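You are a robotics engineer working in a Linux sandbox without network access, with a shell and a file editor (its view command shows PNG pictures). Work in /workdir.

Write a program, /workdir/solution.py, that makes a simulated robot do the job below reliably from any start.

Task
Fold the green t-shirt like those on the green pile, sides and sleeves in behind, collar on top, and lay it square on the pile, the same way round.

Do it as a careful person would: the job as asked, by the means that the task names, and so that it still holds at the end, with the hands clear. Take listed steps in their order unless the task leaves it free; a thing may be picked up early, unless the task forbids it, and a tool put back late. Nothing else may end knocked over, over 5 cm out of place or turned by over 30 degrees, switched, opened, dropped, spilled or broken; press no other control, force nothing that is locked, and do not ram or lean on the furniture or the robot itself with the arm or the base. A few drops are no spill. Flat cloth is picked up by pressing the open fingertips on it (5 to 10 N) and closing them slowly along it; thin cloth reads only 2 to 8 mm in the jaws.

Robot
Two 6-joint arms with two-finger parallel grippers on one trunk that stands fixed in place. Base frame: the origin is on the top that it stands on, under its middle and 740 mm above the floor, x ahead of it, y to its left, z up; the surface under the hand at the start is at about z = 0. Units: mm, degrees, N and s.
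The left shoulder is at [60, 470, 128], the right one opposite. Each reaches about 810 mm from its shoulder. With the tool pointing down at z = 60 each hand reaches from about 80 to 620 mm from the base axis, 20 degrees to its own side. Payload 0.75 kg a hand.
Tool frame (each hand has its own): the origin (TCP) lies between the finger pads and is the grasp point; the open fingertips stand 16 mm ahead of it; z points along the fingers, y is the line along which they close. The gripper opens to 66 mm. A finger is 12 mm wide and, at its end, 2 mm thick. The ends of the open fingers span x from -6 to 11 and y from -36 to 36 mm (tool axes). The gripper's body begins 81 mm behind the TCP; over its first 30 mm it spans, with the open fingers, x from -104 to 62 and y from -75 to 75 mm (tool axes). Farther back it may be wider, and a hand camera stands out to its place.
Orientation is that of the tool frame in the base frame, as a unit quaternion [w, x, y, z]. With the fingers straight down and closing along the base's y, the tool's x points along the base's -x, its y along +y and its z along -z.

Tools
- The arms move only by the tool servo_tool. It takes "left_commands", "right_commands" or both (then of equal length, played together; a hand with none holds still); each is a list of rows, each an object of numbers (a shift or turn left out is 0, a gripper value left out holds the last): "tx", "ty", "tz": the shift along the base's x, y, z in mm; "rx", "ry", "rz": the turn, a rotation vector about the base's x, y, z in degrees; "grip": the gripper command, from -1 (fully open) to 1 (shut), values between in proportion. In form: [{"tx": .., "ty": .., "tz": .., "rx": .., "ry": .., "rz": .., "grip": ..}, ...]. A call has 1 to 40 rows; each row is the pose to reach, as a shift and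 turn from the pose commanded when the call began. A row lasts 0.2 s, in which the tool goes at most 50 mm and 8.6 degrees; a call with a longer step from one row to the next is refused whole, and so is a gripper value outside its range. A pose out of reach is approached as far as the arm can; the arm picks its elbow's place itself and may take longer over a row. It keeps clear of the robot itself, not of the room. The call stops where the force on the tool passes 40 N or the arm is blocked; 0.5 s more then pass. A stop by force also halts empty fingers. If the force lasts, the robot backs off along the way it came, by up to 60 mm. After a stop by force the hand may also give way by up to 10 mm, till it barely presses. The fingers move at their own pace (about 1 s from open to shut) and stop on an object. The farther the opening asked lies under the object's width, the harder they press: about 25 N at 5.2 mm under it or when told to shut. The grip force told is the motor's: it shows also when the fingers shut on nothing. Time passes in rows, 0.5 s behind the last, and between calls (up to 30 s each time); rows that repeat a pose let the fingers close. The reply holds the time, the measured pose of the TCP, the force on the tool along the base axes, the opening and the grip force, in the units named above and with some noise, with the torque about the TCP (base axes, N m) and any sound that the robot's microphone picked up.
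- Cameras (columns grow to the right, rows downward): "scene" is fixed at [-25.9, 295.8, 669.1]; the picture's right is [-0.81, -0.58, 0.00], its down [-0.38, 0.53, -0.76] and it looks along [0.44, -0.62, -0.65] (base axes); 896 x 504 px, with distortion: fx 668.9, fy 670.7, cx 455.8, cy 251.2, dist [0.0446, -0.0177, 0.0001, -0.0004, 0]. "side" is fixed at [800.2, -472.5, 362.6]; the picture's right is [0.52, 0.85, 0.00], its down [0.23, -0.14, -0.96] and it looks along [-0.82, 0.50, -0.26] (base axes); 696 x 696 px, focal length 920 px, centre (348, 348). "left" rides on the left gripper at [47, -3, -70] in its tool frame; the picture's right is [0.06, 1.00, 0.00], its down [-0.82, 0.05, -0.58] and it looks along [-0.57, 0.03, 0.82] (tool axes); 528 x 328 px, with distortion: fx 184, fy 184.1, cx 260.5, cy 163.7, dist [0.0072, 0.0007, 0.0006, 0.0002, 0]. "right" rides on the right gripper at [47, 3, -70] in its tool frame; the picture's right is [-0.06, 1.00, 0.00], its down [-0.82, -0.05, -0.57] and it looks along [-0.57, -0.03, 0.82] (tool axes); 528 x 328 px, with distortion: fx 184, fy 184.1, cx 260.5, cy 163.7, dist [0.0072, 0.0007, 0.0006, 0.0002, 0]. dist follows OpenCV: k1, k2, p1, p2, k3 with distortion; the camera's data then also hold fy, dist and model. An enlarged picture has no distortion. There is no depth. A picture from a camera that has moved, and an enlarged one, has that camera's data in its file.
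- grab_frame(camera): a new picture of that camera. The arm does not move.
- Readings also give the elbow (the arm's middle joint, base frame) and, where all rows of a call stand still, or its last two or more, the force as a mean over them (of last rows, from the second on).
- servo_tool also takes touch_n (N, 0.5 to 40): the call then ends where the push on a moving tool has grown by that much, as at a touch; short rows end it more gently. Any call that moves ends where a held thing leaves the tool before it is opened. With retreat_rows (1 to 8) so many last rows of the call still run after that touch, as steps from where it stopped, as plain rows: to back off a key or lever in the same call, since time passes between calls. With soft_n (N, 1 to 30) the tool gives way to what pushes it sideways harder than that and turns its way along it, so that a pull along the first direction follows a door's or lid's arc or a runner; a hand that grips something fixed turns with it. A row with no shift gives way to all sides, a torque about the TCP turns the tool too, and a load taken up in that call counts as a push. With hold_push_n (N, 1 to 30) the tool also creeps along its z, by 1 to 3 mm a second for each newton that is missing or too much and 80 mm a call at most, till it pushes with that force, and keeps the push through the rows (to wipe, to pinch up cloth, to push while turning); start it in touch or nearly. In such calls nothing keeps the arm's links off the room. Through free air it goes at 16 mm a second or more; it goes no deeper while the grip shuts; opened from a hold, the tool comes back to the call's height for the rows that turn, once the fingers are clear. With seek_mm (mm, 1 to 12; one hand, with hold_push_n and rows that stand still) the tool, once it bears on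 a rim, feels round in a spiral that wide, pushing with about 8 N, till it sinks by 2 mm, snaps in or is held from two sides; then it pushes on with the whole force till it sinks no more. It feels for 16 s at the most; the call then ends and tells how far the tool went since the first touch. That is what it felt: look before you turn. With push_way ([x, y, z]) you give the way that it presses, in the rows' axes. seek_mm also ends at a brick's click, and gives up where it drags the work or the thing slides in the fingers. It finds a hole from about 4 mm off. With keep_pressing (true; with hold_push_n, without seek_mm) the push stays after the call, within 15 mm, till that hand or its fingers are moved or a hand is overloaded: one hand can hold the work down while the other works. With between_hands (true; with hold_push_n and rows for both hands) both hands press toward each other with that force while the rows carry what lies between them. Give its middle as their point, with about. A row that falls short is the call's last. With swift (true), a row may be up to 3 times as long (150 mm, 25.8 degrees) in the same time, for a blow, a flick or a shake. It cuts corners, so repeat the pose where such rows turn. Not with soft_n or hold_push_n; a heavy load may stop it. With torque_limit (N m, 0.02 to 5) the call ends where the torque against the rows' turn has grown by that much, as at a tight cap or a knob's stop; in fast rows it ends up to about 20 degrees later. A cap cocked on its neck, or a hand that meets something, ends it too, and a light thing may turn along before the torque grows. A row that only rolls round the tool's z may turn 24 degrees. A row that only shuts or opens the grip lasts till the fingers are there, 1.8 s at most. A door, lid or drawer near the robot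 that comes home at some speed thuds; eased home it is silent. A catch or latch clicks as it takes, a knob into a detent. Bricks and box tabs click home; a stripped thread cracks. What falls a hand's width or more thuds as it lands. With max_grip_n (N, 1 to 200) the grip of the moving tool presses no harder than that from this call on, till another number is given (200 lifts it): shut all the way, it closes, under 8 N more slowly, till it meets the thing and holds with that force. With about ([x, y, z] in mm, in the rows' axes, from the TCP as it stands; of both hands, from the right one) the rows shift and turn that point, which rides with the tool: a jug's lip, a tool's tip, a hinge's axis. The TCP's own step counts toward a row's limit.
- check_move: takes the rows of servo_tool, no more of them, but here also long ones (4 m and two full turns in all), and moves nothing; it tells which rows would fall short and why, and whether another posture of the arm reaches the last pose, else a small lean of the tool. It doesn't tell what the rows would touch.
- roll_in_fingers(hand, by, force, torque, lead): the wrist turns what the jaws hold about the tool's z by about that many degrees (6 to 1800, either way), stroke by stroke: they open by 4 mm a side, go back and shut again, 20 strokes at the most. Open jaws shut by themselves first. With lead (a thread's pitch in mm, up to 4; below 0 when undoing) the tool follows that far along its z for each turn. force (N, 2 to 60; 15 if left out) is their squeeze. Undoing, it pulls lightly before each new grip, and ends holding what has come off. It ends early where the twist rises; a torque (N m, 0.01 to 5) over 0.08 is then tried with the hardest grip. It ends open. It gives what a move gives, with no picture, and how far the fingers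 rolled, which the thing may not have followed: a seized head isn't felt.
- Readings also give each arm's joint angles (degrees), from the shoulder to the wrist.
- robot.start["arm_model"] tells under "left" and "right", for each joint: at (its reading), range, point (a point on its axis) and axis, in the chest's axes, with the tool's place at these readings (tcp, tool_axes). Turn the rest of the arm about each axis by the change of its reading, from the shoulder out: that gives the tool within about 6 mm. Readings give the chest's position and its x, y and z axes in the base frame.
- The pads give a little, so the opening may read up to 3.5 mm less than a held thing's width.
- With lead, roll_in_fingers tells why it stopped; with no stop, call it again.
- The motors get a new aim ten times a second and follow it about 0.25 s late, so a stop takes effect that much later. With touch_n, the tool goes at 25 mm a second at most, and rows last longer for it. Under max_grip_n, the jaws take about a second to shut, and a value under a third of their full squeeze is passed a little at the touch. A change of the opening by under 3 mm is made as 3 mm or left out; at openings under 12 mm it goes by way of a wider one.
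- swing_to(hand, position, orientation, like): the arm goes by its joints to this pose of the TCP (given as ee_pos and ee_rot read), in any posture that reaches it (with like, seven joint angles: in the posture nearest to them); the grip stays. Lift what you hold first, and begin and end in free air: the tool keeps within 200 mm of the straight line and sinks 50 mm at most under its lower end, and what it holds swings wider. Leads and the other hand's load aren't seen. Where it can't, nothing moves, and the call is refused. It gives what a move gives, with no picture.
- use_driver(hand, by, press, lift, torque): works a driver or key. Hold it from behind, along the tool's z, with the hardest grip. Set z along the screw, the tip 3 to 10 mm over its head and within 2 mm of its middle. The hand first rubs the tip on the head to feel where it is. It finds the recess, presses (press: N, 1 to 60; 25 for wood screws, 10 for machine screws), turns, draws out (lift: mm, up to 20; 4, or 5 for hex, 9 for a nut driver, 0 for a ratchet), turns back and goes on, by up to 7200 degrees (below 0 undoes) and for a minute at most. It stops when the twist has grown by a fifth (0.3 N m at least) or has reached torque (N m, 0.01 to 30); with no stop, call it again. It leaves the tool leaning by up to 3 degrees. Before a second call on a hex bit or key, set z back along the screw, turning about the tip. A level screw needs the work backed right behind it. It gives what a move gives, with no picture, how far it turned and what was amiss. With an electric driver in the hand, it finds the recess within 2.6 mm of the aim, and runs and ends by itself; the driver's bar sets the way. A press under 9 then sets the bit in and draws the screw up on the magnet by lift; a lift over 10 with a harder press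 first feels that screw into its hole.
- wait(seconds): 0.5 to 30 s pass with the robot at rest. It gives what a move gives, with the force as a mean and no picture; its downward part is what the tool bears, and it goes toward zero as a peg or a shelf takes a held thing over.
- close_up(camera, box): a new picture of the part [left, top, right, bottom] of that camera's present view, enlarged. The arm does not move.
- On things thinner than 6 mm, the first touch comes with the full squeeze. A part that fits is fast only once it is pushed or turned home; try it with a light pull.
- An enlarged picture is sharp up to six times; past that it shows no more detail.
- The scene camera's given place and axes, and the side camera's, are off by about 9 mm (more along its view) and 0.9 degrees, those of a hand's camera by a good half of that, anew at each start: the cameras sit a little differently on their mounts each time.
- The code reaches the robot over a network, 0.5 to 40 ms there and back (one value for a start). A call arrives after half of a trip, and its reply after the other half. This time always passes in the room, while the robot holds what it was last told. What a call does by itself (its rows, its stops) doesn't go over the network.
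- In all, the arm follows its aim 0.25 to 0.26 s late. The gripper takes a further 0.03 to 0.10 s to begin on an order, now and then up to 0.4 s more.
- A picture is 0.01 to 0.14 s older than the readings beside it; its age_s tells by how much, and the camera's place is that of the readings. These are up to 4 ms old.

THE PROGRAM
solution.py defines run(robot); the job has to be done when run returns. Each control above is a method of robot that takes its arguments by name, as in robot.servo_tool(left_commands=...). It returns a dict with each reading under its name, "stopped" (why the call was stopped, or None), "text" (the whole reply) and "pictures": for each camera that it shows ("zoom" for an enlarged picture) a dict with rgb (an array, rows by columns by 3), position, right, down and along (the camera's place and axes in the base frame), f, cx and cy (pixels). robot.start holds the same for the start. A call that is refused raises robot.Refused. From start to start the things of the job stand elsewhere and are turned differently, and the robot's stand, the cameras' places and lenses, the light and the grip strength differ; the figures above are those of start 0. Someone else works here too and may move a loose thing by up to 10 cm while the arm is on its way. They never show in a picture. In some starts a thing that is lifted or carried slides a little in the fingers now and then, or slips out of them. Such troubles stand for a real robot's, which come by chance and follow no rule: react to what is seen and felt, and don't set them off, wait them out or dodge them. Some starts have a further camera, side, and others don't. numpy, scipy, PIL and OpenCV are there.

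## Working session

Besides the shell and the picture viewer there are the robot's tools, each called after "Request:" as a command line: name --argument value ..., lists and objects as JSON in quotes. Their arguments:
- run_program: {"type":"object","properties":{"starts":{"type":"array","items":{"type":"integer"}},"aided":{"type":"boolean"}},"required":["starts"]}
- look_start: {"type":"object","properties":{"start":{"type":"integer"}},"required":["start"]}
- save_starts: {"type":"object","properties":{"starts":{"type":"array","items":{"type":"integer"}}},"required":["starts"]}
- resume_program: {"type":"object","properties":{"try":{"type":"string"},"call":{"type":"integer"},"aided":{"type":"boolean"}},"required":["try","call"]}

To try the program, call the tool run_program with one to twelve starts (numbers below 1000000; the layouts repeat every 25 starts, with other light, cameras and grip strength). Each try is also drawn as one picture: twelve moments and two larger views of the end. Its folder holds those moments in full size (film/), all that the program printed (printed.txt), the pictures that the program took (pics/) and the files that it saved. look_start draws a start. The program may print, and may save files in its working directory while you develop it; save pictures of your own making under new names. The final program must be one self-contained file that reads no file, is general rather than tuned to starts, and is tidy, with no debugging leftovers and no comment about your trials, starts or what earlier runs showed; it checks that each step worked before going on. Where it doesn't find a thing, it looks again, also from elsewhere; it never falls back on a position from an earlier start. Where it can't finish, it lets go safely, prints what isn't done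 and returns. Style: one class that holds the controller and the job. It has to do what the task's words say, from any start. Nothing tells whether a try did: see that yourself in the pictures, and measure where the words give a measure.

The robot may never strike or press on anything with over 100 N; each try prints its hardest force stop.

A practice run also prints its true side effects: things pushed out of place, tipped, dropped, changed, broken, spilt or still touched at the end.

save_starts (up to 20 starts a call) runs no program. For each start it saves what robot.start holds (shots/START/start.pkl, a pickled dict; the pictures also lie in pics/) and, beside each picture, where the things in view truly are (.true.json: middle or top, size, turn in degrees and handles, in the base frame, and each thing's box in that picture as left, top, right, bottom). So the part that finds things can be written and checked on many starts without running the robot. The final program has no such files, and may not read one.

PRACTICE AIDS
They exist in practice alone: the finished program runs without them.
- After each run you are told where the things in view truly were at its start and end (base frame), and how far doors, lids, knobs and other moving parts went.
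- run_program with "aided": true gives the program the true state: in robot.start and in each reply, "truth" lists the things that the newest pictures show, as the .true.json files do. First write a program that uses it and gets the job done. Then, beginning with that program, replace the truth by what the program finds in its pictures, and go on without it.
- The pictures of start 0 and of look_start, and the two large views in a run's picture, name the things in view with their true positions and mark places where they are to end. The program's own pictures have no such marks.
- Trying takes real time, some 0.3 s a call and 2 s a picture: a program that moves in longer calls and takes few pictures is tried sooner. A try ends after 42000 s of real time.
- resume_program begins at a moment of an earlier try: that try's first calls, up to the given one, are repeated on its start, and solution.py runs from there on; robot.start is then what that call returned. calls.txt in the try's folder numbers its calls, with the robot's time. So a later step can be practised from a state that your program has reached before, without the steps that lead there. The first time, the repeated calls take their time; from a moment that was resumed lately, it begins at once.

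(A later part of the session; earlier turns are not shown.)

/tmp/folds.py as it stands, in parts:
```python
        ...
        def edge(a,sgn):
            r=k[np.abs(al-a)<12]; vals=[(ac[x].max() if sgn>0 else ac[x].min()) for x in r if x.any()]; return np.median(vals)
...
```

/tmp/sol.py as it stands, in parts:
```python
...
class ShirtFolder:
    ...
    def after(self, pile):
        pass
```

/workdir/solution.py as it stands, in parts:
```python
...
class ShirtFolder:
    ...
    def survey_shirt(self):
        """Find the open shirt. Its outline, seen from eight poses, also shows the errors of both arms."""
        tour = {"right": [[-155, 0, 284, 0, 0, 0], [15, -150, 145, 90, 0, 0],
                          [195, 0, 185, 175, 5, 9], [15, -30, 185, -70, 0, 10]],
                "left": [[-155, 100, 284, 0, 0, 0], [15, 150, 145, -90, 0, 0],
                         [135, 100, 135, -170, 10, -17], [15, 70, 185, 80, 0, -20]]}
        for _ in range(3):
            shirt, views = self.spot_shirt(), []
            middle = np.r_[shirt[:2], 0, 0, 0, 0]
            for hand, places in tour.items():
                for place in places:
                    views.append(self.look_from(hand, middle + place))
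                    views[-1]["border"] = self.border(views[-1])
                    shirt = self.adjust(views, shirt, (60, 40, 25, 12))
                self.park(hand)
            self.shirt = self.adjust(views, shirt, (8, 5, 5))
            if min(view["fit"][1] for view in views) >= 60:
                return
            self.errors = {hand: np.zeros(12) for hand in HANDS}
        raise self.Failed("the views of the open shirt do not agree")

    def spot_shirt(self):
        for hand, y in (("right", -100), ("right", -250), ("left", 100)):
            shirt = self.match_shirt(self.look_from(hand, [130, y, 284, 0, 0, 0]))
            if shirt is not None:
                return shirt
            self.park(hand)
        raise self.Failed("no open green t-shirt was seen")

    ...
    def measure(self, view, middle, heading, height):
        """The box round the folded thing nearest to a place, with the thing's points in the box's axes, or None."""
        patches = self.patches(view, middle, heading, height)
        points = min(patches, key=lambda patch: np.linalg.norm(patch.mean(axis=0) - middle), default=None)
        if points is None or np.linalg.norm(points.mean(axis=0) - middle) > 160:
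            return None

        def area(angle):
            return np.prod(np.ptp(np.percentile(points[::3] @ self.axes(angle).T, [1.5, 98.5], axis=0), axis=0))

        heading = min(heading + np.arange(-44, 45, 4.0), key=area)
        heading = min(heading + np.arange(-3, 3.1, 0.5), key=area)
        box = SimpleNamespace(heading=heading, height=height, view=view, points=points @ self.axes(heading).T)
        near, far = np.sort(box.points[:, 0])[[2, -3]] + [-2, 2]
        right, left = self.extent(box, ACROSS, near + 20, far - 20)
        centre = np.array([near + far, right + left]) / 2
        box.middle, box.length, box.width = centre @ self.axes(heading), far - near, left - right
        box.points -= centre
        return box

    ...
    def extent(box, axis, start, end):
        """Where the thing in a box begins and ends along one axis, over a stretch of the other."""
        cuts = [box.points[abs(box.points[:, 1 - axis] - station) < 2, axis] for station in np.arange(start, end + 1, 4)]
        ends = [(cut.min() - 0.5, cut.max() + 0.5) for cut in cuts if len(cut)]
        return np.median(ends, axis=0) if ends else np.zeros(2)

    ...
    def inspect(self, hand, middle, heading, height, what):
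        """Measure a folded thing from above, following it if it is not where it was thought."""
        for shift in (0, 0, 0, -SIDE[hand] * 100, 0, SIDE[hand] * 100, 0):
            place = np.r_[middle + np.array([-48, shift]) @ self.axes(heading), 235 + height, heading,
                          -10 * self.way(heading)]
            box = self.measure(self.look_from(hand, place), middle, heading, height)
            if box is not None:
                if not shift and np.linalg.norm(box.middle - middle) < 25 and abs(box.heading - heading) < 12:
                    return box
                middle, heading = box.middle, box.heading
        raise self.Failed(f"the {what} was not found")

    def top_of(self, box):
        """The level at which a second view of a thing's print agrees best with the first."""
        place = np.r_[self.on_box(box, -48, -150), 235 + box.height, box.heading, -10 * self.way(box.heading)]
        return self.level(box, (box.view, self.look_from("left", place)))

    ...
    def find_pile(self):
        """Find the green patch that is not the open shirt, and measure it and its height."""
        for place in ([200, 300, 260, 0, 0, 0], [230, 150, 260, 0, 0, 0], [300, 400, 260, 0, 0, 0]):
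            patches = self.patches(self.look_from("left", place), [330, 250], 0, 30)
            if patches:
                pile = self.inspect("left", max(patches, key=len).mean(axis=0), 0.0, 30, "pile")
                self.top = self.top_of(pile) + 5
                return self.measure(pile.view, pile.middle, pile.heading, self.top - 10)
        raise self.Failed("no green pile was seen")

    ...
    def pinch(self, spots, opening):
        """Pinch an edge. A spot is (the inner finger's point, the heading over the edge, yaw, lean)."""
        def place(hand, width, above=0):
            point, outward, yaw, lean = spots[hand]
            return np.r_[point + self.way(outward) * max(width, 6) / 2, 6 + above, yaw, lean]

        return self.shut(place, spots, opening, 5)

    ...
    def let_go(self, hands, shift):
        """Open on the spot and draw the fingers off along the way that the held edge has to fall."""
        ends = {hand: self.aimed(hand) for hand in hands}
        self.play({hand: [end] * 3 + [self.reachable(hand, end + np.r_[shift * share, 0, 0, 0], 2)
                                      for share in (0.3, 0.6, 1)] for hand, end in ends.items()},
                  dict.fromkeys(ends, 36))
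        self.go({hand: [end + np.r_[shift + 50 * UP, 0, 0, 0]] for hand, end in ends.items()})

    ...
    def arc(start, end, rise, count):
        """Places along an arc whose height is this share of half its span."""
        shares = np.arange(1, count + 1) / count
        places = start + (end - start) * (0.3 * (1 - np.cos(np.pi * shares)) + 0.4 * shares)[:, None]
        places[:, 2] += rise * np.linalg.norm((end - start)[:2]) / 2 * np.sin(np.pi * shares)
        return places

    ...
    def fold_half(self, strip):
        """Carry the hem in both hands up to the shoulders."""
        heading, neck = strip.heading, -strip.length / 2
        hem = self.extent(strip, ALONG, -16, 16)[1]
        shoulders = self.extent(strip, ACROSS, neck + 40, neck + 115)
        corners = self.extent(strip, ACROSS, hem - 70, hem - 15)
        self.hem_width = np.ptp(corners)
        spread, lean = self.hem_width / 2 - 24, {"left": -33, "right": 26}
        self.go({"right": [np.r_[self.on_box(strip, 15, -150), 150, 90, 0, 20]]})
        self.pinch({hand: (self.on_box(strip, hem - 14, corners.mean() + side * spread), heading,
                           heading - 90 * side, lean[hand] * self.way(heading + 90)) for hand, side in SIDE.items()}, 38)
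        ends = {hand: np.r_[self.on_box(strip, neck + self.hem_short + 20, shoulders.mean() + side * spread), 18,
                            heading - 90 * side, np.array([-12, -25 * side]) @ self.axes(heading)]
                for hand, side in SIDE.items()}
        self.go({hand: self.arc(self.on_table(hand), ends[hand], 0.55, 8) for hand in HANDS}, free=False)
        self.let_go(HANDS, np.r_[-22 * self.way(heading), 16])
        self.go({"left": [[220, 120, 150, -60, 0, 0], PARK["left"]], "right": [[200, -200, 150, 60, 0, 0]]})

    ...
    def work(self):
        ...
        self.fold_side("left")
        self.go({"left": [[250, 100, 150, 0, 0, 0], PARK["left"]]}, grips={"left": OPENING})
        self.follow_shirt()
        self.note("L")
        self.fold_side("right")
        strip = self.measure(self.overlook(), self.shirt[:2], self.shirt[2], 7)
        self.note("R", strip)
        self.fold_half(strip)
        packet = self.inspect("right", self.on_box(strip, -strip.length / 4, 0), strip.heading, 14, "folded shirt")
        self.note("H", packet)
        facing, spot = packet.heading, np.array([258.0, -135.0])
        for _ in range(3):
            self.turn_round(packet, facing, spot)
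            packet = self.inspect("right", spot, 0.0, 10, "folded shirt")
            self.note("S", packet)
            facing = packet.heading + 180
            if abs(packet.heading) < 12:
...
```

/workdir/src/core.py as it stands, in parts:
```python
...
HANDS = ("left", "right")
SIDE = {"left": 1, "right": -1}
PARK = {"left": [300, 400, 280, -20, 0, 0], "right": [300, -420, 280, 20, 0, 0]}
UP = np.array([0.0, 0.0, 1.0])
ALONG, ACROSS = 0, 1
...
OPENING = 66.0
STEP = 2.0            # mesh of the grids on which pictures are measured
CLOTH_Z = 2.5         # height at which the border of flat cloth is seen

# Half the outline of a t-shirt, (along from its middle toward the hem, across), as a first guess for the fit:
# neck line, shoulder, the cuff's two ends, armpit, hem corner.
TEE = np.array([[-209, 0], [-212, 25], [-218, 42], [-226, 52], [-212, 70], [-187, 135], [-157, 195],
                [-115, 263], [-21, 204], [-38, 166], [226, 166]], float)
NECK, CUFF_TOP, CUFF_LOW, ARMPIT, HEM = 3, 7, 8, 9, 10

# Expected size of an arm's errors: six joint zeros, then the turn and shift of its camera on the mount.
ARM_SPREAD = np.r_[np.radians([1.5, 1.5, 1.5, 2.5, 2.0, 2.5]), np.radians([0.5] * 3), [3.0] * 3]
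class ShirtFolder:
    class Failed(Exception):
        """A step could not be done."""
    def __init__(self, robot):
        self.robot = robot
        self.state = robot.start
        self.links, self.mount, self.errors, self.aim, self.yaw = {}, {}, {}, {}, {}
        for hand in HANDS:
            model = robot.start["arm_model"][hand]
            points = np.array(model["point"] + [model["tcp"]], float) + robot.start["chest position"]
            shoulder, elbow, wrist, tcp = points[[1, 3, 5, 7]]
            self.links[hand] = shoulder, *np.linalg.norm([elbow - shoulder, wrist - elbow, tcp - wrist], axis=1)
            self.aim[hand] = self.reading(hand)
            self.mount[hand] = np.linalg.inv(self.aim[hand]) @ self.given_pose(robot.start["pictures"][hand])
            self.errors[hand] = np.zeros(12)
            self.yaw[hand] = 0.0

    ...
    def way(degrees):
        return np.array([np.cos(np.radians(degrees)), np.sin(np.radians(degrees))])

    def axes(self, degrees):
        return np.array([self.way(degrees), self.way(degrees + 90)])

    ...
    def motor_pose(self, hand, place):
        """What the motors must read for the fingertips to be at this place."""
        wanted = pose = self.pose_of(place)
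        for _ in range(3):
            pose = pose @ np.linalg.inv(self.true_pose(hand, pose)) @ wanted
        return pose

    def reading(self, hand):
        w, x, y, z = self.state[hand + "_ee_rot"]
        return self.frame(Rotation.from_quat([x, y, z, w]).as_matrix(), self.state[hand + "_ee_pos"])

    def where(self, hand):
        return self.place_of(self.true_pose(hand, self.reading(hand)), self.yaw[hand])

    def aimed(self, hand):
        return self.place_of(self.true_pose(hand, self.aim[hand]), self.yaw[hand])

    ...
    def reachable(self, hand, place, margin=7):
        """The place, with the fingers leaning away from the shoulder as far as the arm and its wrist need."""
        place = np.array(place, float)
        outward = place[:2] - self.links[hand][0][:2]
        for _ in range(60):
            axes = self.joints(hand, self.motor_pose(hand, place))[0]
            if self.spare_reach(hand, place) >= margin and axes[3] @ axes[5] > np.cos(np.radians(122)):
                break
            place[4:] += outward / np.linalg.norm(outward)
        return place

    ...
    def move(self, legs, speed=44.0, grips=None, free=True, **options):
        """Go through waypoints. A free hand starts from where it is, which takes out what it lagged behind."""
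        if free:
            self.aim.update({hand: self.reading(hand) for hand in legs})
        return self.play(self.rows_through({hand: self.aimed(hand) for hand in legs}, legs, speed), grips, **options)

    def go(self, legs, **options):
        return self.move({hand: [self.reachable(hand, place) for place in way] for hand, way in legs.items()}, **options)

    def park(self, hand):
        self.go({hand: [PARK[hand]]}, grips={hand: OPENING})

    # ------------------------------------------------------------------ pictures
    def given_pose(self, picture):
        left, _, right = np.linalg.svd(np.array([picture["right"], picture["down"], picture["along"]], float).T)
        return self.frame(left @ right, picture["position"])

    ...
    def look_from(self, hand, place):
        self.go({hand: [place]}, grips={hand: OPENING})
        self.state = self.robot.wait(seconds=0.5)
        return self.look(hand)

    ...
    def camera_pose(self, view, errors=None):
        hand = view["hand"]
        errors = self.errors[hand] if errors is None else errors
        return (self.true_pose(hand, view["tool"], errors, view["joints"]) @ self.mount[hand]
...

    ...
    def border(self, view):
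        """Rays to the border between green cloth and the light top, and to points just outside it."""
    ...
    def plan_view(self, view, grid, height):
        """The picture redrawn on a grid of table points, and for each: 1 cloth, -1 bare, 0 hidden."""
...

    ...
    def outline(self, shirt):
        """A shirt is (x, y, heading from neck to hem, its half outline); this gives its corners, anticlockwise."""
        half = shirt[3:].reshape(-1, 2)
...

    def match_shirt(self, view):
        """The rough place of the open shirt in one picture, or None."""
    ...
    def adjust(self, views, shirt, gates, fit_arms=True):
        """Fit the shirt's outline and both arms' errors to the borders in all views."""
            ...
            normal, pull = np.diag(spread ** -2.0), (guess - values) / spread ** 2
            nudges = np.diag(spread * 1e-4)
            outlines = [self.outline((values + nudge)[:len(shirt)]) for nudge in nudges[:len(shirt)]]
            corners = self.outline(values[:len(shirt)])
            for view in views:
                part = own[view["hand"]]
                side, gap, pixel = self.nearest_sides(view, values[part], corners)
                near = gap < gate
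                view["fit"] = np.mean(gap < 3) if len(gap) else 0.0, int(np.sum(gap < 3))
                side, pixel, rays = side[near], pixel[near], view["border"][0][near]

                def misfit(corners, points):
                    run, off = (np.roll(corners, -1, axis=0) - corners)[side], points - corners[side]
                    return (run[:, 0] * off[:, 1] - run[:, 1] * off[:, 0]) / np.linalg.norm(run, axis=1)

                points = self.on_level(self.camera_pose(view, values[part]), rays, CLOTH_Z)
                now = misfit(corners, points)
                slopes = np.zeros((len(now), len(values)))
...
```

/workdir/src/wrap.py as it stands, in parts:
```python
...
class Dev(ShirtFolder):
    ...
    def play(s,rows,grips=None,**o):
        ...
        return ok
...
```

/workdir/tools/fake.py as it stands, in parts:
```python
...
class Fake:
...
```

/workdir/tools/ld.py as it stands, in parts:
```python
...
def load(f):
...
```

```bash
cd /workdir; cp src/core.py src/core_016.py; cp src/job.py src/job_016.py; cp src/wrap.py src/wrap_016.py
python - <<'E'
s=open('src/core.py').read()
s=s.replace('''CLOTH_Z = 2.5         # height at which the border of flat cloth is seen
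''','''CLOTH_Z = 2.5         # height at which the border of flat cloth is seen

EASE = 5.0                                  # extra width between the side folds, for the cloth in their bends
CUFF_DROP = {"left": 24.0, "right": 32.0}   # a cuff is let go this high, clear of the layers under it
HEM_SHORT = 32.0                            # the hem is laid this far short of the neck's tips
HOLD_BACK = 56.0                            # the folded shirt is held this far behind the neck's tips
WORK_SPOT = np.array([258.0, -135.0])       # both hands can take the folded shirt here
PILE_SPOT = 145.0, 5.0                      # y and heading at which both hands reach over the pile
''')
s=s.replace("np.cos(np.radians(122))","np.cos(np.radians(116))")
s=s.replace("        self.links, self.mount, self.errors, self.aim, self.yaw = {}, {}, {}, {}, {}\n","        self.links, self.mount, self.errors, self.aim, self.yaw, self.taken = {}, {}, {}, {}, {}, {}\n        self.shirt = self.pile = self.packet = self.top = self.hem_width = None\n")
s=s.replace('''    def park(self, hand):
        self.go({hand: [PARK[hand]]}, grips={hand: OPENING})
''','''    def drag(self, hand, stretches, force, speed):
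        """Press the fingertips down and slide them through stretches of places, at whatever height they bear."""
        press = dict(hold_push_n=force, push_way=[0, 0, -1])
        self.play({hand: [self.aimed(hand)] * 5}, **press)
        for places in stretches:
            level = self.where(hand)[2]
            if not self.go({hand: [np.r_[place[:2], level, place[3:]] for place in places]}, speed=speed, **press):
                break

    def rise(self, hands, height):
        self.go({hand: [self.where(hand) + np.r_[height * UP, 0, 0, 0]] for hand in hands})

    def park(self, *hands):
        self.go({hand: [PARK[hand]] for hand in hands}, grips=dict.fromkeys(hands, OPENING))
''')
open('src/core.py','w').write(s)
E
cat > src/job.py <<'E'

    def survey_shirt(self):
        """Find the open shirt. Its outline, seen from eight poses, also shows the errors of both arms."""
        tour = {"right": [[-155, 0, 284, 0, 0, 0], [15, -150, 145, 90, 0, 0],
                          [195, 0, 185, 175, 5, 9], [15, -30, 185, -70, 0, 10]],
                "left": [[-155, 100, 284, 0, 0, 0], [15, 150, 145, -90, 0, 0],
                         [135, 100, 135, -170, 10, -17], [15, 70, 185, 80, 0, -20]]}
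        self.park(*HANDS)
        for _ in range(3):
            shirt, views = self.spot_shirt(), []
            middle = np.r_[shirt[:2], 0, 0, 0, 0]
            for hand, places in tour.items():
                for place in places:
                    views.append(self.look_from(hand, middle + place))
                    views[-1]["border"] = self.border(views[-1])
                    shirt = self.adjust(views, shirt, (60, 40, 25, 12))
                self.park(hand)
            self.shirt = self.adjust(views, shirt, (8, 5, 5))
            if min(view["matched"] for view in views) >= 60:
                return
            self.errors = {hand: np.zeros(12) for hand in HANDS}
        raise self.Failed("the views of the open shirt do not agree")

    def spot_shirt(self):
        for hand, y in (("right", -100), ("right", -250), ("left", 100)):
            shirt = self.match_shirt(self.look_from(hand, [130, y, 284, 0, 0, 0]))
            if shirt is not None:
                return shirt
            self.park(hand)
        raise self.Failed("no open green t-shirt was seen")

    def overlook(self, hand):
        """Look over the whole shirt and take up any shift of it."""
        for gates in ((20, 10, 6), (60, 40, 25, 12, 6)):
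            view = self.look_from(hand, np.r_[self.on_shirt(-155, 50 + 50 * SIDE[hand]), 284, self.shirt[2], 0, 0])
            view["border"] = self.border(view)
            shirt = self.adjust([view], self.shirt, gates, fit_arms=False)
            if view["matched"] >= 25:
                self.shirt = shirt
                break
            rough = self.match_shirt(view)
            if rough is not None:
                self.shirt[:3] = rough[:3]
        return view

    def on_shirt(self, along, across):
        return self.shirt[:2] + np.array([along, across]) @ self.axes(self.shirt[2])

    def open_area(self, view, grid, heading, height):
        """The grid points that the open shirt covers in a view, with a rim round them."""
        eye = self.camera_pose(view)[:3, 3]
        seen = eye[:2] + (self.outline(self.shirt) - eye[:2]) * (eye[2] - height) / (eye[2] - CLOTH_Z)
        corners = np.int32((seen - grid[0, 0]) @ self.axes(heading).T / STEP)[:, ::-1].copy()
        area = cv2.fillPoly(np.zeros(grid.shape[:2], np.uint8), [corners], 1)
        return cv2.polylines(area, [corners], True, 1, thickness=11) > 0

    def cloth_beyond(self, view, side, line):
        """The shirt's points (along, outward) that lie clearly outside a side's fold line."""
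        grid = self.grid(self.shirt[:2], self.shirt[2], 260, 300, STEP)
        cloth = (self.plan_view(view, grid, 6)[1] > 0) & self.open_area(view, grid, self.shirt[2], 6)
        cloth = cv2.morphologyEx(np.uint8(cloth), cv2.MORPH_OPEN, np.ones((7, 7))) > 0
        points = (grid[cloth] - self.shirt[:2]) @ self.axes(self.shirt[2]).T * [1, side]
        return points[points[:, 1] > line + 25]

    # ------------------------------------------------------------------ folded things

    def patches(self, view, middle, heading, height):
        """The table points of each green patch round a place, but for the shirt while the pile is sought."""
        grid = self.grid(np.asarray(middle, float), heading, 330, 330, STEP)
        green = cv2.morphologyEx(np.uint8(self.plan_view(view, grid, height)[1] > 0), cv2.MORPH_OPEN, np.ones((2, 2)))
        if self.pile is None:
            green[self.open_area(view, grid, heading, height)] = 0
        count, labels = cv2.connectedComponents(cv2.morphologyEx(green, cv2.MORPH_CLOSE, np.ones((25, 3))))
        patches = [grid[(labels == label) & (green > 0)] for label in range(1, count)]
        return [points for points in patches if len(points) * STEP ** 2 > 12000]

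    def measure(self, view, middle, heading, height):
        """The box round the folded thing nearest to a place, with the thing's points in the box's axes, or None."""
        patches = self.patches(view, middle, heading, height)
        points = min(patches, key=lambda patch: np.linalg.norm(patch.mean(axis=0) - middle), default=None)
        if points is None or np.linalg.norm(points.mean(axis=0) - middle) > 160:
            return None

        def area(angle):
            return np.prod(np.ptp(np.percentile(points[::3] @ self.axes(angle).T, [1.5, 98.5], axis=0), axis=0))

        heading = min(heading + np.arange(-44, 45, 4.0), key=area)
        heading = min(heading + np.arange(-3, 3.1, 0.5), key=area)
        box = SimpleNamespace(heading=heading, height=height, view=view, points=points @ self.axes(heading).T)
        near, far = np.sort(box.points[:, 0])[[2, -3]] + [-2, 2]
        right, left = self.extent(box, ACROSS, near + 20, far - 20)
        centre = np.array([near + far, right + left]) / 2
        box.middle, box.length, box.width = centre @ self.axes(heading), far - near, left - right
        box.points -= centre
        return box

    @staticmethod
    def extent(box, axis, start, end):
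        """Where the thing in a box begins and ends along one axis, over a stretch of the other."""
        cuts = [box.points[abs(box.points[:, 1 - axis] - station) < 2, axis] for station in np.arange(start, end + 1, 4)]
        ends = [(cut.min() - 0.5, cut.max() + 0.5) for cut in cuts if len(cut)]
        return np.median(ends, axis=0) if ends else np.zeros(2)

    def collar_lead(self, box):
        """How much more hollow the far end is than the near one: the neck line is hollow, a fold is straight."""
        right, middle, left = (self.extent(box, ALONG, across - 8, across + 8) for across in (-50, 0, 50))
        return np.sum((right + left) / 2 - middle)

    def on_box(self, box, along, across):
        return box.middle + np.array([along, across]) @ self.axes(box.heading)

    def inspect(self, hand, middle, heading, height, what):
        """Measure a folded thing from above, following it if it is not where it was thought."""
        for shift in (0, 0, 0, SIDE[hand] * 100, 0, -SIDE[hand] * 100, 0):
            spot = middle + shift * self.way(heading + 90)
            place = np.r_[spot - 48 * self.way(heading), 235 + height, heading, -10 * self.way(heading)]
            box = self.measure(self.look_from(hand, place), spot, heading, height)
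            if box is not None:
                if not shift and np.linalg.norm(box.middle - middle) < 25 and abs(box.heading - heading) < 12:
                    return box
                middle, heading = box.middle, box.heading
        raise self.Failed(f"the {what} was not found")

    def top_of(self, box):
        """The level at which a second view of a thing's print agrees best with the first."""
        place = np.r_[self.on_box(box, -48, -150), 235 + box.height, box.heading, -10 * self.way(box.heading)]
        views = box.view, self.look_from("left", place)
        grid = self.grid(box.middle, box.heading, 0.42 * box.length, 0.42 * box.width, STEP)

        def likeness(height):
            (first, seen), (second, also_seen) = (self.plan_view(view, grid, height) for view in views)
            both = cv2.erode(np.uint8((seen != 0) & (also_seen != 0)), np.ones((5, 5))) > 0
            return np.corrcoef(first[both].sum(axis=1), second[both].sum(axis=1))[0, 1] if both.sum() > 500 else -1

        return max(np.arange(10.0, 130.0, 2.0), key=likeness) + 5

    def find_pile(self):
        """Find the green patch that is not the open shirt, and measure it and its height."""
        for place in ([200, 300, 260, 0, 0, 0], [230, 150, 260, 0, 0, 0], [300, 400, 260, 0, 0, 0]):
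            patches = self.patches(self.look_from("left", place), [330, 250], 0, 30)
            if patches:
                pile = self.inspect("left", max(patches, key=len).mean(axis=0), 0.0, 30, "pile")
                self.top = self.top_of(pile)
                self.pile = self.measure(pile.view, pile.middle, pile.heading, self.top - 10)
                if self.collar_lead(self.pile) > 6:
                    raise self.Failed("the pile's collars point away from the robot")
                return
        raise self.Failed("no green pile was seen")

    # ------------------------------------------------------------------ grips

    def pinch(self, spots, opening):
        """Pinch an edge. A spot is (the inner finger's point, the heading over the edge, yaw, lean)."""
        def place(hand, width, above=0):
            point, outward, yaw, lean = spots[hand]
            return np.r_[point + self.way(outward) * max(width, 6) / 2, 6 + above, yaw, lean]

        return self.shut(place, spots, opening, 5)

    def clamp(self, spots):
        """Take all layers of an edge: the inner finger pins them while the outer one sweeps along the table."""
        def place(hand, width, above=0):
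            point, outward, yaw = spots[hand]
            half = max(width, 6) / 2
            tilt = np.arcsin(min(3 / half, 0.42))
            return np.r_[point + self.way(outward) * half * np.cos(tilt), above + 10 - half * np.sin(tilt),
                         yaw, -self.way(outward) * np.degrees(tilt)]

        return self.shut(place, spots, 62, 10)

    def shut(self, place, hands, opening, count):
        """Come down on the cloth and close along it."""
        widths = [opening] * 3 + list(np.linspace(opening, 0, count + 1)[1:]) + [0, 0]
        self.go({hand: [place(hand, opening, 80), place(hand, opening, 26)] for hand in hands},
                grips=dict.fromkeys(hands, opening))
        done = (self.move({hand: [place(hand, opening)] for hand in hands}, speed=15)
                and self.play({hand: [place(hand, width) for width in widths] for hand in hands},
                              dict.fromkeys(hands, widths), hold_push_n=7, push_way=[0, 0, -1]))
        for hand in hands:
            self.aim[hand][2, 3] = self.reading(hand)[2, 3] - 8 * done
            self.taken[hand] = self.aimed(hand) * [1, 1, 0, 1, 1, 1] + [0, 0, 6, 0, 0, 0]
        return done

    def holds(self, least):
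        """Whether each hand that has shut has at least this much cloth in its jaws."""
        return all(least <= self.state[hand + "_width"] < 14 for hand in self.taken)

    def carry(self, steps, speed):
        """Take the held cloth through steps of one place a hand."""
        return self.go({hand: [step[hand] for step in steps] for hand in self.taken}, speed=speed, free=False)

    def let_go(self, shift):
        """Open on the spot and draw the fingers off along the way that the held edge has to fall."""
        ends, self.taken = {hand: self.aimed(hand) for hand in self.taken}, {}
        self.play({hand: [end] * 3 + [self.reachable(hand, end + np.r_[shift * share, 0, 0, 0], 2)
                                      for share in (0.3, 0.6, 1)] for hand, end in ends.items()},
                  dict.fromkeys(ends, 36))
        self.go({hand: [end + np.r_[shift + 50 * UP, 0, 0, 0]] for hand, end in ends.items()})

    def put_back(self):
        """Bring what the hands still hold back to where they took it, and let go."""
        self.go({hand: self.arc(self.aimed(hand), place + np.r_[8 * UP, 0, 0, 0], 0.4, 4)
                 for hand, place in self.taken.items()}, speed=30, free=False)
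        self.let_go(25 * UP)

    @staticmethod
    def arc(start, end, rise, count):
        """Places along an arc whose height is this share of half its span."""
        shares = np.arange(1, count + 1) / count
        places = start + (end - start) * (0.3 * (1 - np.cos(np.pi * shares)) + 0.4 * shares)[:, None]
        places[:, 2] += rise * np.linalg.norm((end - start)[:2]) / 2 * np.sin(np.pi * shares)
        return places

    # ------------------------------------------------------------------ the folds

    def fold_side(self, hand):
        """Swing the cuff across the back, which takes the whole side over; then fold in what still lies outside."""
        side, line = SIDE[hand], (self.pile.width + EASE) / 2
        half = self.shirt[3:].reshape(-1, 2)
        cuff = half[CUFF_TOP] + 0.43 * (half[CUFF_LOW] - half[CUFF_TOP]) - [0, 20]
        for tries_left in range(3, -1, -1):
            outside = self.cloth_beyond(self.overlook(hand), side, line)
            if len(outside) * STEP ** 2 < 300:
                return
            if not tries_left:
                raise self.Failed(f"the {hand} side does not stay folded")
            if np.linalg.norm(outside - cuff, axis=1).min() < 5:
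                self.swing_over(hand, *cuff, line)
            else:
                along, across = outside[outside[:, 1] > outside[:, 1].max() - 10].mean(axis=0)
                self.swing_over(hand, min(along, half[HEM, 0] - 18), across - 14, line)

    def swing_over(self, hand, along, across, line):
        """Pinch the shirt's edge at this point and swing it briskly over a fold line."""
        side, heading = SIDE[hand], self.shirt[2]
        spot = self.on_shirt(along, side * across), heading + 90 * side, heading, [0, 0]
        if not (self.pinch({hand: spot}, 36) and self.holds(0.8)):
            self.let_go(25 * UP)
            return
        span, lean = 2 * (across - line), {"left": -40, "right": -20}[hand]
        start = self.taken[hand]
        end = self.reachable(hand, np.r_[self.on_shirt(along - 0.055 * span, side * (across - span)), CUFF_DROP[hand],
                                         heading, lean * self.way(heading + 90)], 0)
        last, rows = self.aim[hand][:3, 3], []
        for place, share in zip([*self.arc(start, end, 0.5, 2), end], (0.5, 1, 1)):
            place = np.r_[place[:3], start[3:] + (end[3:] - start[3:]) * share]
            step = self.motor_pose(hand, place)[:3, 3] - last
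            place[:3] -= step * max(0, 1 - 147 / max(np.linalg.norm(step), 1))
            last = self.motor_pose(hand, place)[:3, 3]
            rows.append(place)
        self.play({hand: rows}, swift=True)
        self.let_go(np.r_[-12 * side * self.way(heading + 90), 30])

    def fold_sides(self):
        for hand in HANDS:
            self.fold_side(hand)
            if hand == "left":
                self.park(hand)

    def fold_half(self):
        """Carry the hem in both hands up to the shoulders."""
        for least in (1.5, 1.2, 0.7):
            strip = self.measure(self.overlook("right"), self.shirt[:2], self.shirt[2], 7)
            if strip is None or strip.length < 1.7 * self.pile.length or strip.width > self.pile.width + 60:
                raise self.Failed("the shirt does not lie in a straight strip")
            if self.carry_hem(strip, least):
                self.let_go(np.r_[-22 * self.way(strip.heading), 16])
                self.go({"left": [[220, 120, 150, -60, 0, 0], PARK["left"]], "right": [[200, -200, 150, 60, 0, 0]]})
                return self.check_packet(self.on_box(strip, -strip.length / 4, 0), strip.heading)
            self.put_back()
            self.park("left")
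        raise self.Failed("the hem could not be held")

    def carry_hem(self, strip, least):
        heading, neck = strip.heading, -strip.length / 2
        hem = self.extent(strip, ALONG, -16, 16)[1]
        shoulders = self.extent(strip, ACROSS, neck + 40, neck + 115)
        corners = self.extent(strip, ACROSS, hem - 70, hem - 15)
        self.hem_width = np.ptp(corners)
        spread, lean = self.hem_width / 2 - 24, {"left": -33, "right": 26}
        self.go({"right": [np.r_[self.on_box(strip, 15, -150), 150, 90, 0, 20]]})
        if not self.pinch({hand: (self.on_box(strip, hem - 14, corners.mean() + side * spread), heading,
                                  heading - 90 * side, lean[hand] * self.way(heading + 90))
                           for hand, side in SIDE.items()}, 38):
            return False
        ends = {hand: np.r_[self.on_box(strip, neck + HEM_SHORT + 20, shoulders.mean() + side * spread), 18,
                            heading - 90 * side, np.array([-12, -25 * side]) @ self.axes(heading)]
                for hand, side in SIDE.items()}
        steps = [dict(zip(HANDS, places))
                 for places in zip(*(self.arc(self.taken[hand], ends[hand], 0.55, 8) for hand in HANDS))]
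        return self.carry(steps[:1], 44) and self.holds(least) and self.carry(steps[1:], 44) and self.holds(0.5)

    def check_packet(self, middle, heading):
        """Measure the folded shirt, which has to be about as large as those on the pile."""
        self.packet = self.inspect("right", middle, heading, 12, "folded shirt")
        if self.packet.width > self.packet.length + 10:
            heading = self.packet.heading - np.copysign(90, self.packet.heading)
            self.packet = self.inspect("right", self.packet.middle, heading, 12, "folded shirt")
        if abs(self.packet.length - self.pile.length) > 55 or abs(self.packet.width - self.pile.width) > 55:
            raise self.Failed("the folded shirt is not of the pile's size")

    def turn_round(self):
        """Lead the folded shirt by its open end, under the fingertips, till its fold faces the robot."""
        facing, radius = self.packet.heading, 165
        for _ in range(4):
            lead = radius + 50 - self.packet.length / 2
            first, last = self.packet.middle + lead * self.way(facing), WORK_SPOT - lead * self.way(0)
            places = [np.r_[first + (last - first) * share - radius * self.way(heading), 12, heading, 0, 0]
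                      for share, heading in zip(np.linspace(0, 1, 13), np.linspace(facing, 182, 13))]
            self.go({"right": [places[0] + np.r_[above * UP, 0, 0, 0] for above in (68, 23)]}, grips={"right": OPENING})
            self.go({"right": places[:1]}, speed=15)
            self.drag("right", [places[1:]], 3, 44)
            self.rise(["right"], 100)
            self.check_packet(WORK_SPOT, 0.0)
            facing = self.packet.heading + 180 * (self.collar_lead(self.packet) > -4)
            if abs(facing - 180) < 12 and np.linalg.norm(self.packet.middle - WORK_SPOT) < 45:
                return
        raise self.Failed("the folded shirt did not turn round")

    # ------------------------------------------------------------------ the pile

    def shift_pile(self, pile, y, heading):
        """Slide the pile to this y and heading; gives its new box."""
        for _ in range(3):
            most = 0.25 * abs(y - pile.middle[1])
            turned = pile.heading + np.clip(heading - pile.heading, -most, most)
            pile = self.inspect("left", self.push_pile(pile, y, turned), turned, pile.height, "pile")
            if abs(pile.middle[1] - y) < 15:
                return pile
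        raise self.Failed("the pile does not slide as pushed")

    def push_pile(self, pile, y, heading):
        """Push the pile by a long side with the open left fingers, along an arc; gives the arc's end."""
        headings = np.linspace(pile.heading, heading, 21)
        track = np.cumsum([np.zeros(2)] + [self.way(angle + 90) for angle in (headings[1:] + headings[:-1]) / 2], axis=0)
        track = pile.middle + track * (y - pile.middle[1]) / track[-1, 1]
        side = np.sign(pile.middle[1] - y)

        def place(index, gap, height=8):
            outward = side * self.way(headings[index] + 90)
            return np.r_[track[index] + outward * (self.pile.width / 2 + gap), height, headings[index] - 90, -15 * outward]

        self.go({"left": [place(0, 45, 150), place(0, 45, 70)]}, grips={"left": OPENING})
        self.go({"left": [place(0, 45)]}, speed=25)
        self.drag("left", [[place(index, 11 - 2 * side) for index in stretch]
                           for stretch in ([0], range(2, 7, 2), range(8, 15, 2), range(16, 21, 2))], 2, 22)
        self.go({"left": [place(20, 45, 25), place(20, 55, 150)]})
        return track[-1]

    def lay_on(self, pile):
        """Take the folded shirt by both sides of its open end, let it hang, and lay it collar up on the pile."""
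        for least in (3.4, 3.0, 2.0):
            self.check_packet(self.packet.middle, self.packet.heading)
            if self.carry_packet(self.packet, pile, least):
                break
            self.put_back()
            self.park("left")
        else:
            raise self.Failed("the folded shirt could not be held")
        path = (0, 0), (3, 3), (8, 6), (20, 8), (40, 12), (55, 30), (60, 70)
        self.taken = {}
        self.play({hand: [self.reachable(hand, self.aimed(hand) + np.r_[side * out * self.way(pile.heading + 90), up, 0, 0, 0])
                          for out, up in path] for hand, side in SIDE.items()},
                  dict.fromkeys(HANDS, [12, 24, 36, 36, 36, 36, 36]))

    def carry_packet(self, packet, pile, least):
        station = packet.length / 2 - HOLD_BACK
        right, left = self.extent(packet, ACROSS, station - 16, station + 4)
        centre, spread = (left + right) / 2, min(left - right, self.hem_width) / 2 - 25
        if not self.clamp({hand: (self.on_box(packet, station, centre + side * spread), packet.heading + 90 * side,
                                  packet.heading) for hand, side in SIDE.items()}):
            return False

        def both(box, along, height, roll, lean, across=0.0):
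            return {hand: np.r_[self.on_box(box, along, across + side * (spread + 8)), height, box.heading - side * roll,
                                -side * lean * self.way(box.heading + 90)] for hand, side in SIDE.items()}

        hang, far, end = self.top + packet.length - HOLD_BACK, packet.length / 2, 5 - station
        lift = [both(packet, station - 5, 45, 20, 30, centre)]
        cross = [both(packet, station - 25, 110, 55, 56, centre), both(packet, station - 60, 190, 80, 70, centre),
                 both(packet, station - 60, hang + 25, 90, 72, 60), both(pile, far + 10, hang + 25, 90, 72)]
        lay = [both(pile, far + 5, hang - 15, 90, 72), both(pile, far - 40, hang - 30, 100, 66),
               both(pile, far - 100, hang - 85, 115, 55), both(pile, end + 35, self.top + 55, 138, 38),
               both(pile, end, self.top + 16, 162, 33)]
        if not (self.carry(lift, 35) and self.holds(least)):
            return False
        if not self.carry(cross, 35) and self.holds(1.0):
            self.carry(cross[-1:], 35)
        if not self.holds(1.0):
            return False
        if not self.carry(lay, 30):
            self.carry(lay[-1:], 30)
        return True

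    def smooth(self, pile):
        """Stroke the shoulders outward on both sides at once."""
        def both(across, above):
            return {hand: [np.r_[self.on_box(pile, -62, side * across), self.top + above, pile.heading - 90 * side,
                                 -side * 35 * self.way(pile.heading + 90)]] for hand, side in SIDE.items()}

        self.go(both(100, 110), grips=dict.fromkeys(HANDS, 24))
        self.go(both(52, 52))
        self.go(both(52, 17), speed=12)
        self.go(both(77, 17), speed=8)
        self.go(both(92, 100))

    def check_stack(self, whole, pile):
        """The print has to show on top, higher than before, and the outline has to be the pile's still."""
        if self.top_of(whole) < self.top + 8 or self.collar_lead(whole) > 6:
            raise self.Failed("the shirt does not lie collar up on the pile")
        if whole.length > pile.length + 30 or whole.width > pile.width + 35:
            raise self.Failed("the shirt stands out over the pile's edges")

    def stack(self):
        """Only the left hand reaches over the pile, so it is slid near for the laying, and back to its place after."""
        self.park("right")
        home = self.inspect("left", self.pile.middle, self.pile.heading, self.top - 10, "pile")
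        whole = pile = self.shift_pile(home, *PILE_SPOT)
        try:
            self.lay_on(pile)
            self.smooth(pile)
            self.go({"right": [[300, -150, 200, 90, 0, 10], PARK["right"]]})
            whole = self.inspect("left", pile.middle, pile.heading, self.top + 14, "pile")
        finally:
            if self.taken:
                self.put_back()
            self.park("right")
            whole = self.shift_pile(whole, home.middle[1], home.heading)
        self.check_stack(whole, pile)

    # ------------------------------------------------------------------ the job

    def work(self):
        steps = [("finding the shirt", self.survey_shirt), ("finding the pile", self.find_pile),
                 ("folding in the sides", self.fold_sides), ("folding the shirt in half", self.fold_half),
                 ("turning it round", self.turn_round), ("laying it on the pile", self.stack)]
        for index, (_, step) in enumerate(steps):
            try:
                step()
            except (self.Failed, self.robot.Refused) as error:
                print(f"Stopped: {error}. Not done: {', '.join(name for name, _ in steps[index:])}.")
                if self.taken:
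                    self.put_back()
                self.rise(HANDS, 60)
                break
        else:
            print("The shirt lies folded on the pile.")
        self.park(*HANDS)
E
python - <<'E'
s=open('/workdir/src/core.py').read()
s=s.replace('''                view["fit"] = np.mean(gap < 3) if len(gap) else 0.0, int(np.sum(gap < 3))\n''','''                view["matched"] = np.sum(gap < 3)\n''')
open('/workdir/src/core.py','w').write(s)
E
cat > /tmp/col.py <<'E'
import pickle,sys,glob,re,numpy as np
exec(open('/workdir/src/core.py').read()+open('/workdir/src/job.py').read())
sys.path.insert(0,'/workdir/tools'); from fake import Fake
np.set_printoptions(precision=0,suppress=True,linewidth=220)
for d in sorted(glob.glob(f'/workdir/runs/{sys.argv[1]}_start*')):
    V=pickle.load(open(d+'/views.pkl','rb')); n=int(d.split('start')[-1])
    s=ShirtFolder(Fake(0)); s.pile=1
    log=open(d+'/log.txt').read()
    sh=np.array([float(x) for x in re.search(r'shirt \[([^\]]*)\]',log).group(1).split()])
    out=[]
    def use(v,e): s.errors=dict(e); s.mount={v['hand']:np.linalg.inv(v['tool'])@s.given_pose(v)}
    ov=[v for v in V[9:] if v[0]['hand']=='right']
    s.shirt=sh
    for v,e,t in ov[:2]:
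        use(v,e); v['border']=s.border(v); s2=s.adjust([v],s.shirt,(20,10,6),fit_arms=False); out.append(f"m{v['matched']} d{s2[:3]-s.shirt[:3]}"); s.shirt=s2
        out.append(str([len(s.cloth_beyond(v,sd,91))*4 for sd in(1,-1)]))
    for v,e,t in ov[2:4]:
        use(v,e); b=s.measure(v,np.array([220.,-110]),0,12); out.append(f'{s.collar_lead(b):.0f}')
    out.append('|')
    for v,e,t in V[9:]:
        P=[q for q in t if q['name'].startswith('folded')]
        if v['hand']=='left' and P:
            use(v,e); b=s.measure(v,np.array(P[0]['centre'][:2]),P[0]['yaw']-90,32)
            if b is not None and b.width<230: out.append(f'{s.collar_lead(b):.0f}')
    print(n,*out)
E
python /tmp/col.py 016
```

```text
37 m109 d[-0.  4. -1.] [0, 27796] m37 d[ 3.  6. -2.] [0, 0] -13 13 | 80 60 47 58 59 42 57 71
38 m107 d[ 0.  4. -0.] [0, 27040] m48 d[  3. -11.  -1.] [0, 0] -13 10 | 59 58 60 48 59 60 46 56 55
39 m99 d[-1.  3.  0.] [0, 26800] m32 d[ 2. -3.  1.] [0, 0] -10 7 | 59 60 50 62 60 55 53 52
40 m96 d[ 1.  5. -1.] [0, 26636] m38 d[ 2.  1. -0.] [0, 0] -12 17 | 61 60 60 49 60 60 1 51 52
41 m100 d[ 0.  4. -0.] [0, 26832] m42 d[  2. -10.  -1.] [0, 0] -14 10 | 62 58 58 48 60 62 32 60 56
42 m102 d[ 1.  3. -0.] [0, 27540] m47 d[ 2. -9. -1.] [0, 0] -11 12 | 64 60 75 64 61 62 59 64
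43 m106 d[ 1.  5. -1.] [0, 27368] m42 d[ 1. -0. -1.] [0, 0] -11 14 | 102 60 77 61 62 48 56 53
44 m102 d[ 2.  3. -1.] [0, 26360] m41 d[ 2. -7. -1.] [0, 0] -9 14 | 59 59 58 48 61 58 46 50 21
45 m96 d[ 2.  4. -1.] [0, 27240] m40 d[ 3. -2.  1.] [0, 0] -13 11 | 65 61 51 60 61 59 -6 53
46 m107 d[ 1.  4. -1.] [0, 26004] m40 d[ 2. -2.  1.] [0, 0] -10 16 | 59 59 48 59 58 49 32
47 m96 d[-1.  3.  0.] [0, 27128] m41 d[  3. -11.  -0.] [0, 0] -13 12 | 60 59 47 61 60 56 63 10
48 m93 d[ 1.  4. -1.] [0, 26256] m42 d[ 3. -5.  1.] [0, 0] -13 13 | 58 59 57 66 59 59 25 57 58
```

```bash
cd /workdir; python - <<'E'
s=open('src/job.py').read()
a=s.index('    def overlook'); b=s.index('    def on_shirt')
s=s[:a]+'''    def overlook(self, hand):
        """Look over the whole shirt and, while enough of its outline shows, take up any shift of it."""
        view = self.look_from(hand, np.r_[self.on_shirt(-155, 50 + 50 * SIDE[hand]), 284, self.shirt[2], 0, 0])
        view["border"] = self.border(view)
        shirt = self.adjust([view], self.shirt, (20, 10, 6), fit_arms=False)
        if view["matched"] < 70:
            rough = self.match_shirt(view)
            if rough is not None:
                shirt = self.adjust([view], np.r_[rough[:3], self.shirt[3:]], (40, 20, 10, 6), fit_arms=False)
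        if view["matched"] >= 70:
            self.shirt = shirt
        return view

'''+s[b:]
a=s.index('    def collar_lead'); b=s.index('    def on_box')
s=s[:a]+'''    def collar_lead(self, box):
        """Above 0 where the collar is at a box's far end: shoulders slope away from it, while a fold is straight."""
        def ends(across):
            return sum(self.extent(box, ALONG, side * across - 4, side * across + 4) for side in (1, -1)) / 2

        return np.sum(ends(50) - ends(box.width / 2 - 12))

'''+s[b:]
open('src/job.py','w').write(s)
E
python /tmp/col.py 016 | cut -d']' -f5-; python /tmp/col.py 015 | cut -d']' -f5-; grep -h "TRUTH L" runs/016_start*/log.txt | cut -c1-110; grep -h "^shirt" runs/016_start*/log.txt | cut -c1-30;  grep -h "^refit" runs/016_start*/log.txt | cut -c1-30
```

```text
 -16 4 | -17 -12 -16 -10 -11 -1 -16 -7
 -13 7 | -11 -12 -10 -15 -13 -11 -5 -12 -12
 -4 -5 | -12 -10 -15 -10 -10 -9 -10 -13
 -13 6 | -11 -13 -10 -34 -10 -11 -15 -20 -19
 -14 12 | -10 -12 -12 -33 -13 -12 -9 -17 -17
 -16 14 | -11 -12 -18 -9 -9 -12 -10 -9
 -11 8 | -9 -13 -20 -10 -12 -4 -11 -12
 -13 5 | -28 -10 -11 -13 -12 -13 -1 -4 -11
 -16 6 | -10 -13 -36 -12 -8 -5 -16 -14
 -11 2 | 11 -11 -15 -11 -11 -7 -10
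 -18 13 | -10 -11 -35 -10 -10 -17 -11 -13
 -13 2 | -11 -11 -11 -19 -12 -12 -10 -14 -13
 -17 11 | -10 -10 -10 -9 -11 -9 -31 -32
 | -12 -11 -11 -11
 -12 8 | -9 -10 -10 -12 -11 -23
 -11 11 | -13 -11 -12 -11 -11 -21 -23
 -13 7 | -10 -12 -10 -10 -12 -34 -38 -51
 -15 -2 | -10 -10 -11 -7 -12 -7 59 -11
 -13 16 | -12 -8 -11 -9 -9 -12 -25 -14
 -15 14 | -9 -9 -10 -12 -11 -9 -10 -9 -11
 -11 10 | -10 -9 -12 -10 -10 -9 -9 -10 -10 -12
 -10 9 | -12 -12 -12 -10 -11 -11
 -14 13 | -8 -11 -9 -10 -12 -7 -9 -12 2 -12
 -8 1 | -11 -12 -11 -10 -13 -14 -14 -13 -12
  TRUTH L [[507.0, -29.0, 12.0], [508.0, -264.0, 2.0], [161.0, -346.0, 2.0], [166.0, -130.0, 22.0]] [78.0, -99
  TRUTH L [[502.0, -48.0, 8.0], [509.0, -262.0, 2.0], [162.0, -349.0, 2.0], [154.0, -134.0, 26.0]] [78.0, -104
  TRUTH L [[501.0, -38.0, 13.0], [510.0, -263.0, 2.0], [163.0, -350.0, 2.0], [155.0, -123.0, 23.0]] [80.0, -11
  TRUTH L [[504.0, -71.0, 8.0], [508.0, -261.0, 2.0], [160.0, -346.0, 2.0], [155.0, -143.0, 21.0]] [78.0, -92.
  TRUTH L [[507.0, -48.0, 8.0], [509.0, -263.0, 2.0], [162.0, -348.0, 2.0], [161.0, -129.0, 22.0]] [80.0, -103
  TRUTH L [[501.0, -63.0, 11.0], [510.0, -261.0, 2.0], [162.0, -349.0, 2.0], [166.0, -108.0, 30.0]] [78.0, -10
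  TRUTH L [[508.0, -49.0, 8.0], [507.0, -263.0, 2.0], [160.0, -344.0, 2.0], [166.0, -121.0, 25.0]] [80.0, -93.
  TRUTH L [[507.0, -51.0, 10.0], [509.0, -263.0, 2.0], [161.0, -348.0, 2.0], [159.0, -134.0, 17.0]] [80.0, -98
  TRUTH L [[508.0, -49.0, 8.0], [509.0, -263.0, 2.0], [161.0, -347.0, 2.0], [168.0, -137.0, 22.0]] [79.0, -95.
  TRUTH L [[507.0, -40.0, 8.0], [508.0, -264.0, 2.0], [160.0, -345.0, 2.0], [167.0, -119.0, 27.0]] [78.0, -92.
  TRUTH L [[504.0, -57.0, 12.0], [509.0, -261.0, 2.0], [162.0, -348.0, 2.0], [175.0, -106.0, 29.0]] [78.0, -10
  TRUTH L [[505.0, -50.0, 9.0], [508.0, -261.0, 2.0], [161.0, -347.0, 2.0], [162.0, -123.0, 24.0]] [79.0, -95.
shirt [ 279.8 -100.6   -0.1 -2
shirt [ 283.2 -100.8   -0.4 -2
shirt [ 287.8  -95.6    0.1 -2
shirt [ 283.9 -103.6   -0.2 -2
shirt [ 287.4  -98.1   -0.1 -2
shirt [ 285.7 -105.3   -0.8 -2
shirt [ 286.8 -101.2   -0.4 -2
shirt [ 285.9 -102.2   -0.6 -2
shirt [ 279.2 -103.2    0.3 -2
shirt [ 284.1  -99.6    0.3 -2
shirt [ 280.6 -103.4    0.  -2
shirt [ 285.8 -102.    -0.9 -2
refit [279.5 -96.6  -0.7] (np.
refit [283.6 -96.9  -0.5] (np.
refit [286.7 -93.1   0.3] (np.
refit [285.4 -98.5  -1.2] (np.
refit [287.7 -94.3  -0.2] (np.
refit [ 286.6 -102.2   -1. ] (
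refit [288.2 -95.7  -1.5] (np.
refit [287.6 -98.7  -1.4] (np.
refit [281.1 -99.5  -0.5] (np.
refit [285.  -95.6  -0.6] (np.
refit [ 279.7 -100.     0.1] (
refit [287.  -98.3  -1.6] (np.
```

```bash
cd /workdir; python - <<'E'
s=open('src/job.py').read()
a=s.index('    def collar_lead'); b=s.index('    def on_box')
s=s[:a]+'''    def collar_lead(self, box):
        """Above 0 where the collar is at a box's far end: the neck line is hollow between its tips, a fold is not."""
        stations = np.arange(-64, 65, 4)
        ends = np.array([self.extent(box, ALONG, station, station) for station in stations]) * [-1, 1]
        tips = (ends[stations > 30].max(axis=0) + ends[stations < -30].max(axis=0)) / 2
        hollows = np.clip(tips - ends[abs(stations) <= 40], 0, None)
        near, far = np.ma.masked_greater(hollows, 25).mean(axis=0).filled(0)
        return far - near

'''+s[b:]
open('src/job.py','w').write(s)
E
python /tmp/col.py 016 | cut -d']' -f5-; python /tmp/col.py 015 | cut -d']' -f5-
```

```text
 -11 10 | 2 -7 -8 -6 -6 -4 -8 -4
 -11 10 | -6 -3 -4 -2 -7 -7 -5 -8 -9
 -10 9 | -0 -1 -5 -5 -4 -4 -6 -7
 -10 11 | -6 -6 -7 -5 -6 -6 -3 -10 -8
 -10 9 | -2 -6 -6 -7 -6 -6 -0 -7 -8
 -10 10 | -0 -2 -6 -5 -4 -5 -6 -6
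 -10 11 | -1 -5 -5 -5 -4 -4 -6 -3
 -8 10 | -4 -5 -3 -4 -6 -6 -3 -9 -6
 -10 11 | -1 -3 -6 -5 -6 -6 -6 -8
 -9 11 | -6 -7 -0 -6 -4 -6 -8
 -10 11 | -4 -5 -3 -5 -6 -6 -6 -5
 -9 9 | -2 -6 -3 -7 -4 -5 -5 -9 -10
 -11 11 | 1 -5 -4 -5 -4 -4 -8 -7
 | -0 -7 -7 -6
 -9 8 | 1 -6 -6 -6 -8 -3
 -10 10 | -4 -6 -6 -6 -6 -4 -2
 -3 7 | -4 -7 -6 -6 -7 -2 -5 -3
 -9 3 | -1 -5 -7 -6 -6 -8 5 -7
 -9 11 | -1 -5 -6 -6 -5 -6 -5 -9
 -10 10 | -3 -4 -4 -4 -6 -6 -5 -3 -4
 -6 9 | -2 -5 -6 -6 -7 -5 -7 -5 -6 -6
 -6 3 | -4 -4 -3 -5 -6 -5
 -9 10 | -2 -6 -6 -6 -6 -4 -7 -8 1 -6
 -6 7 | -6 -7 -4 -6 -5 -7 -7 -6 -7
```

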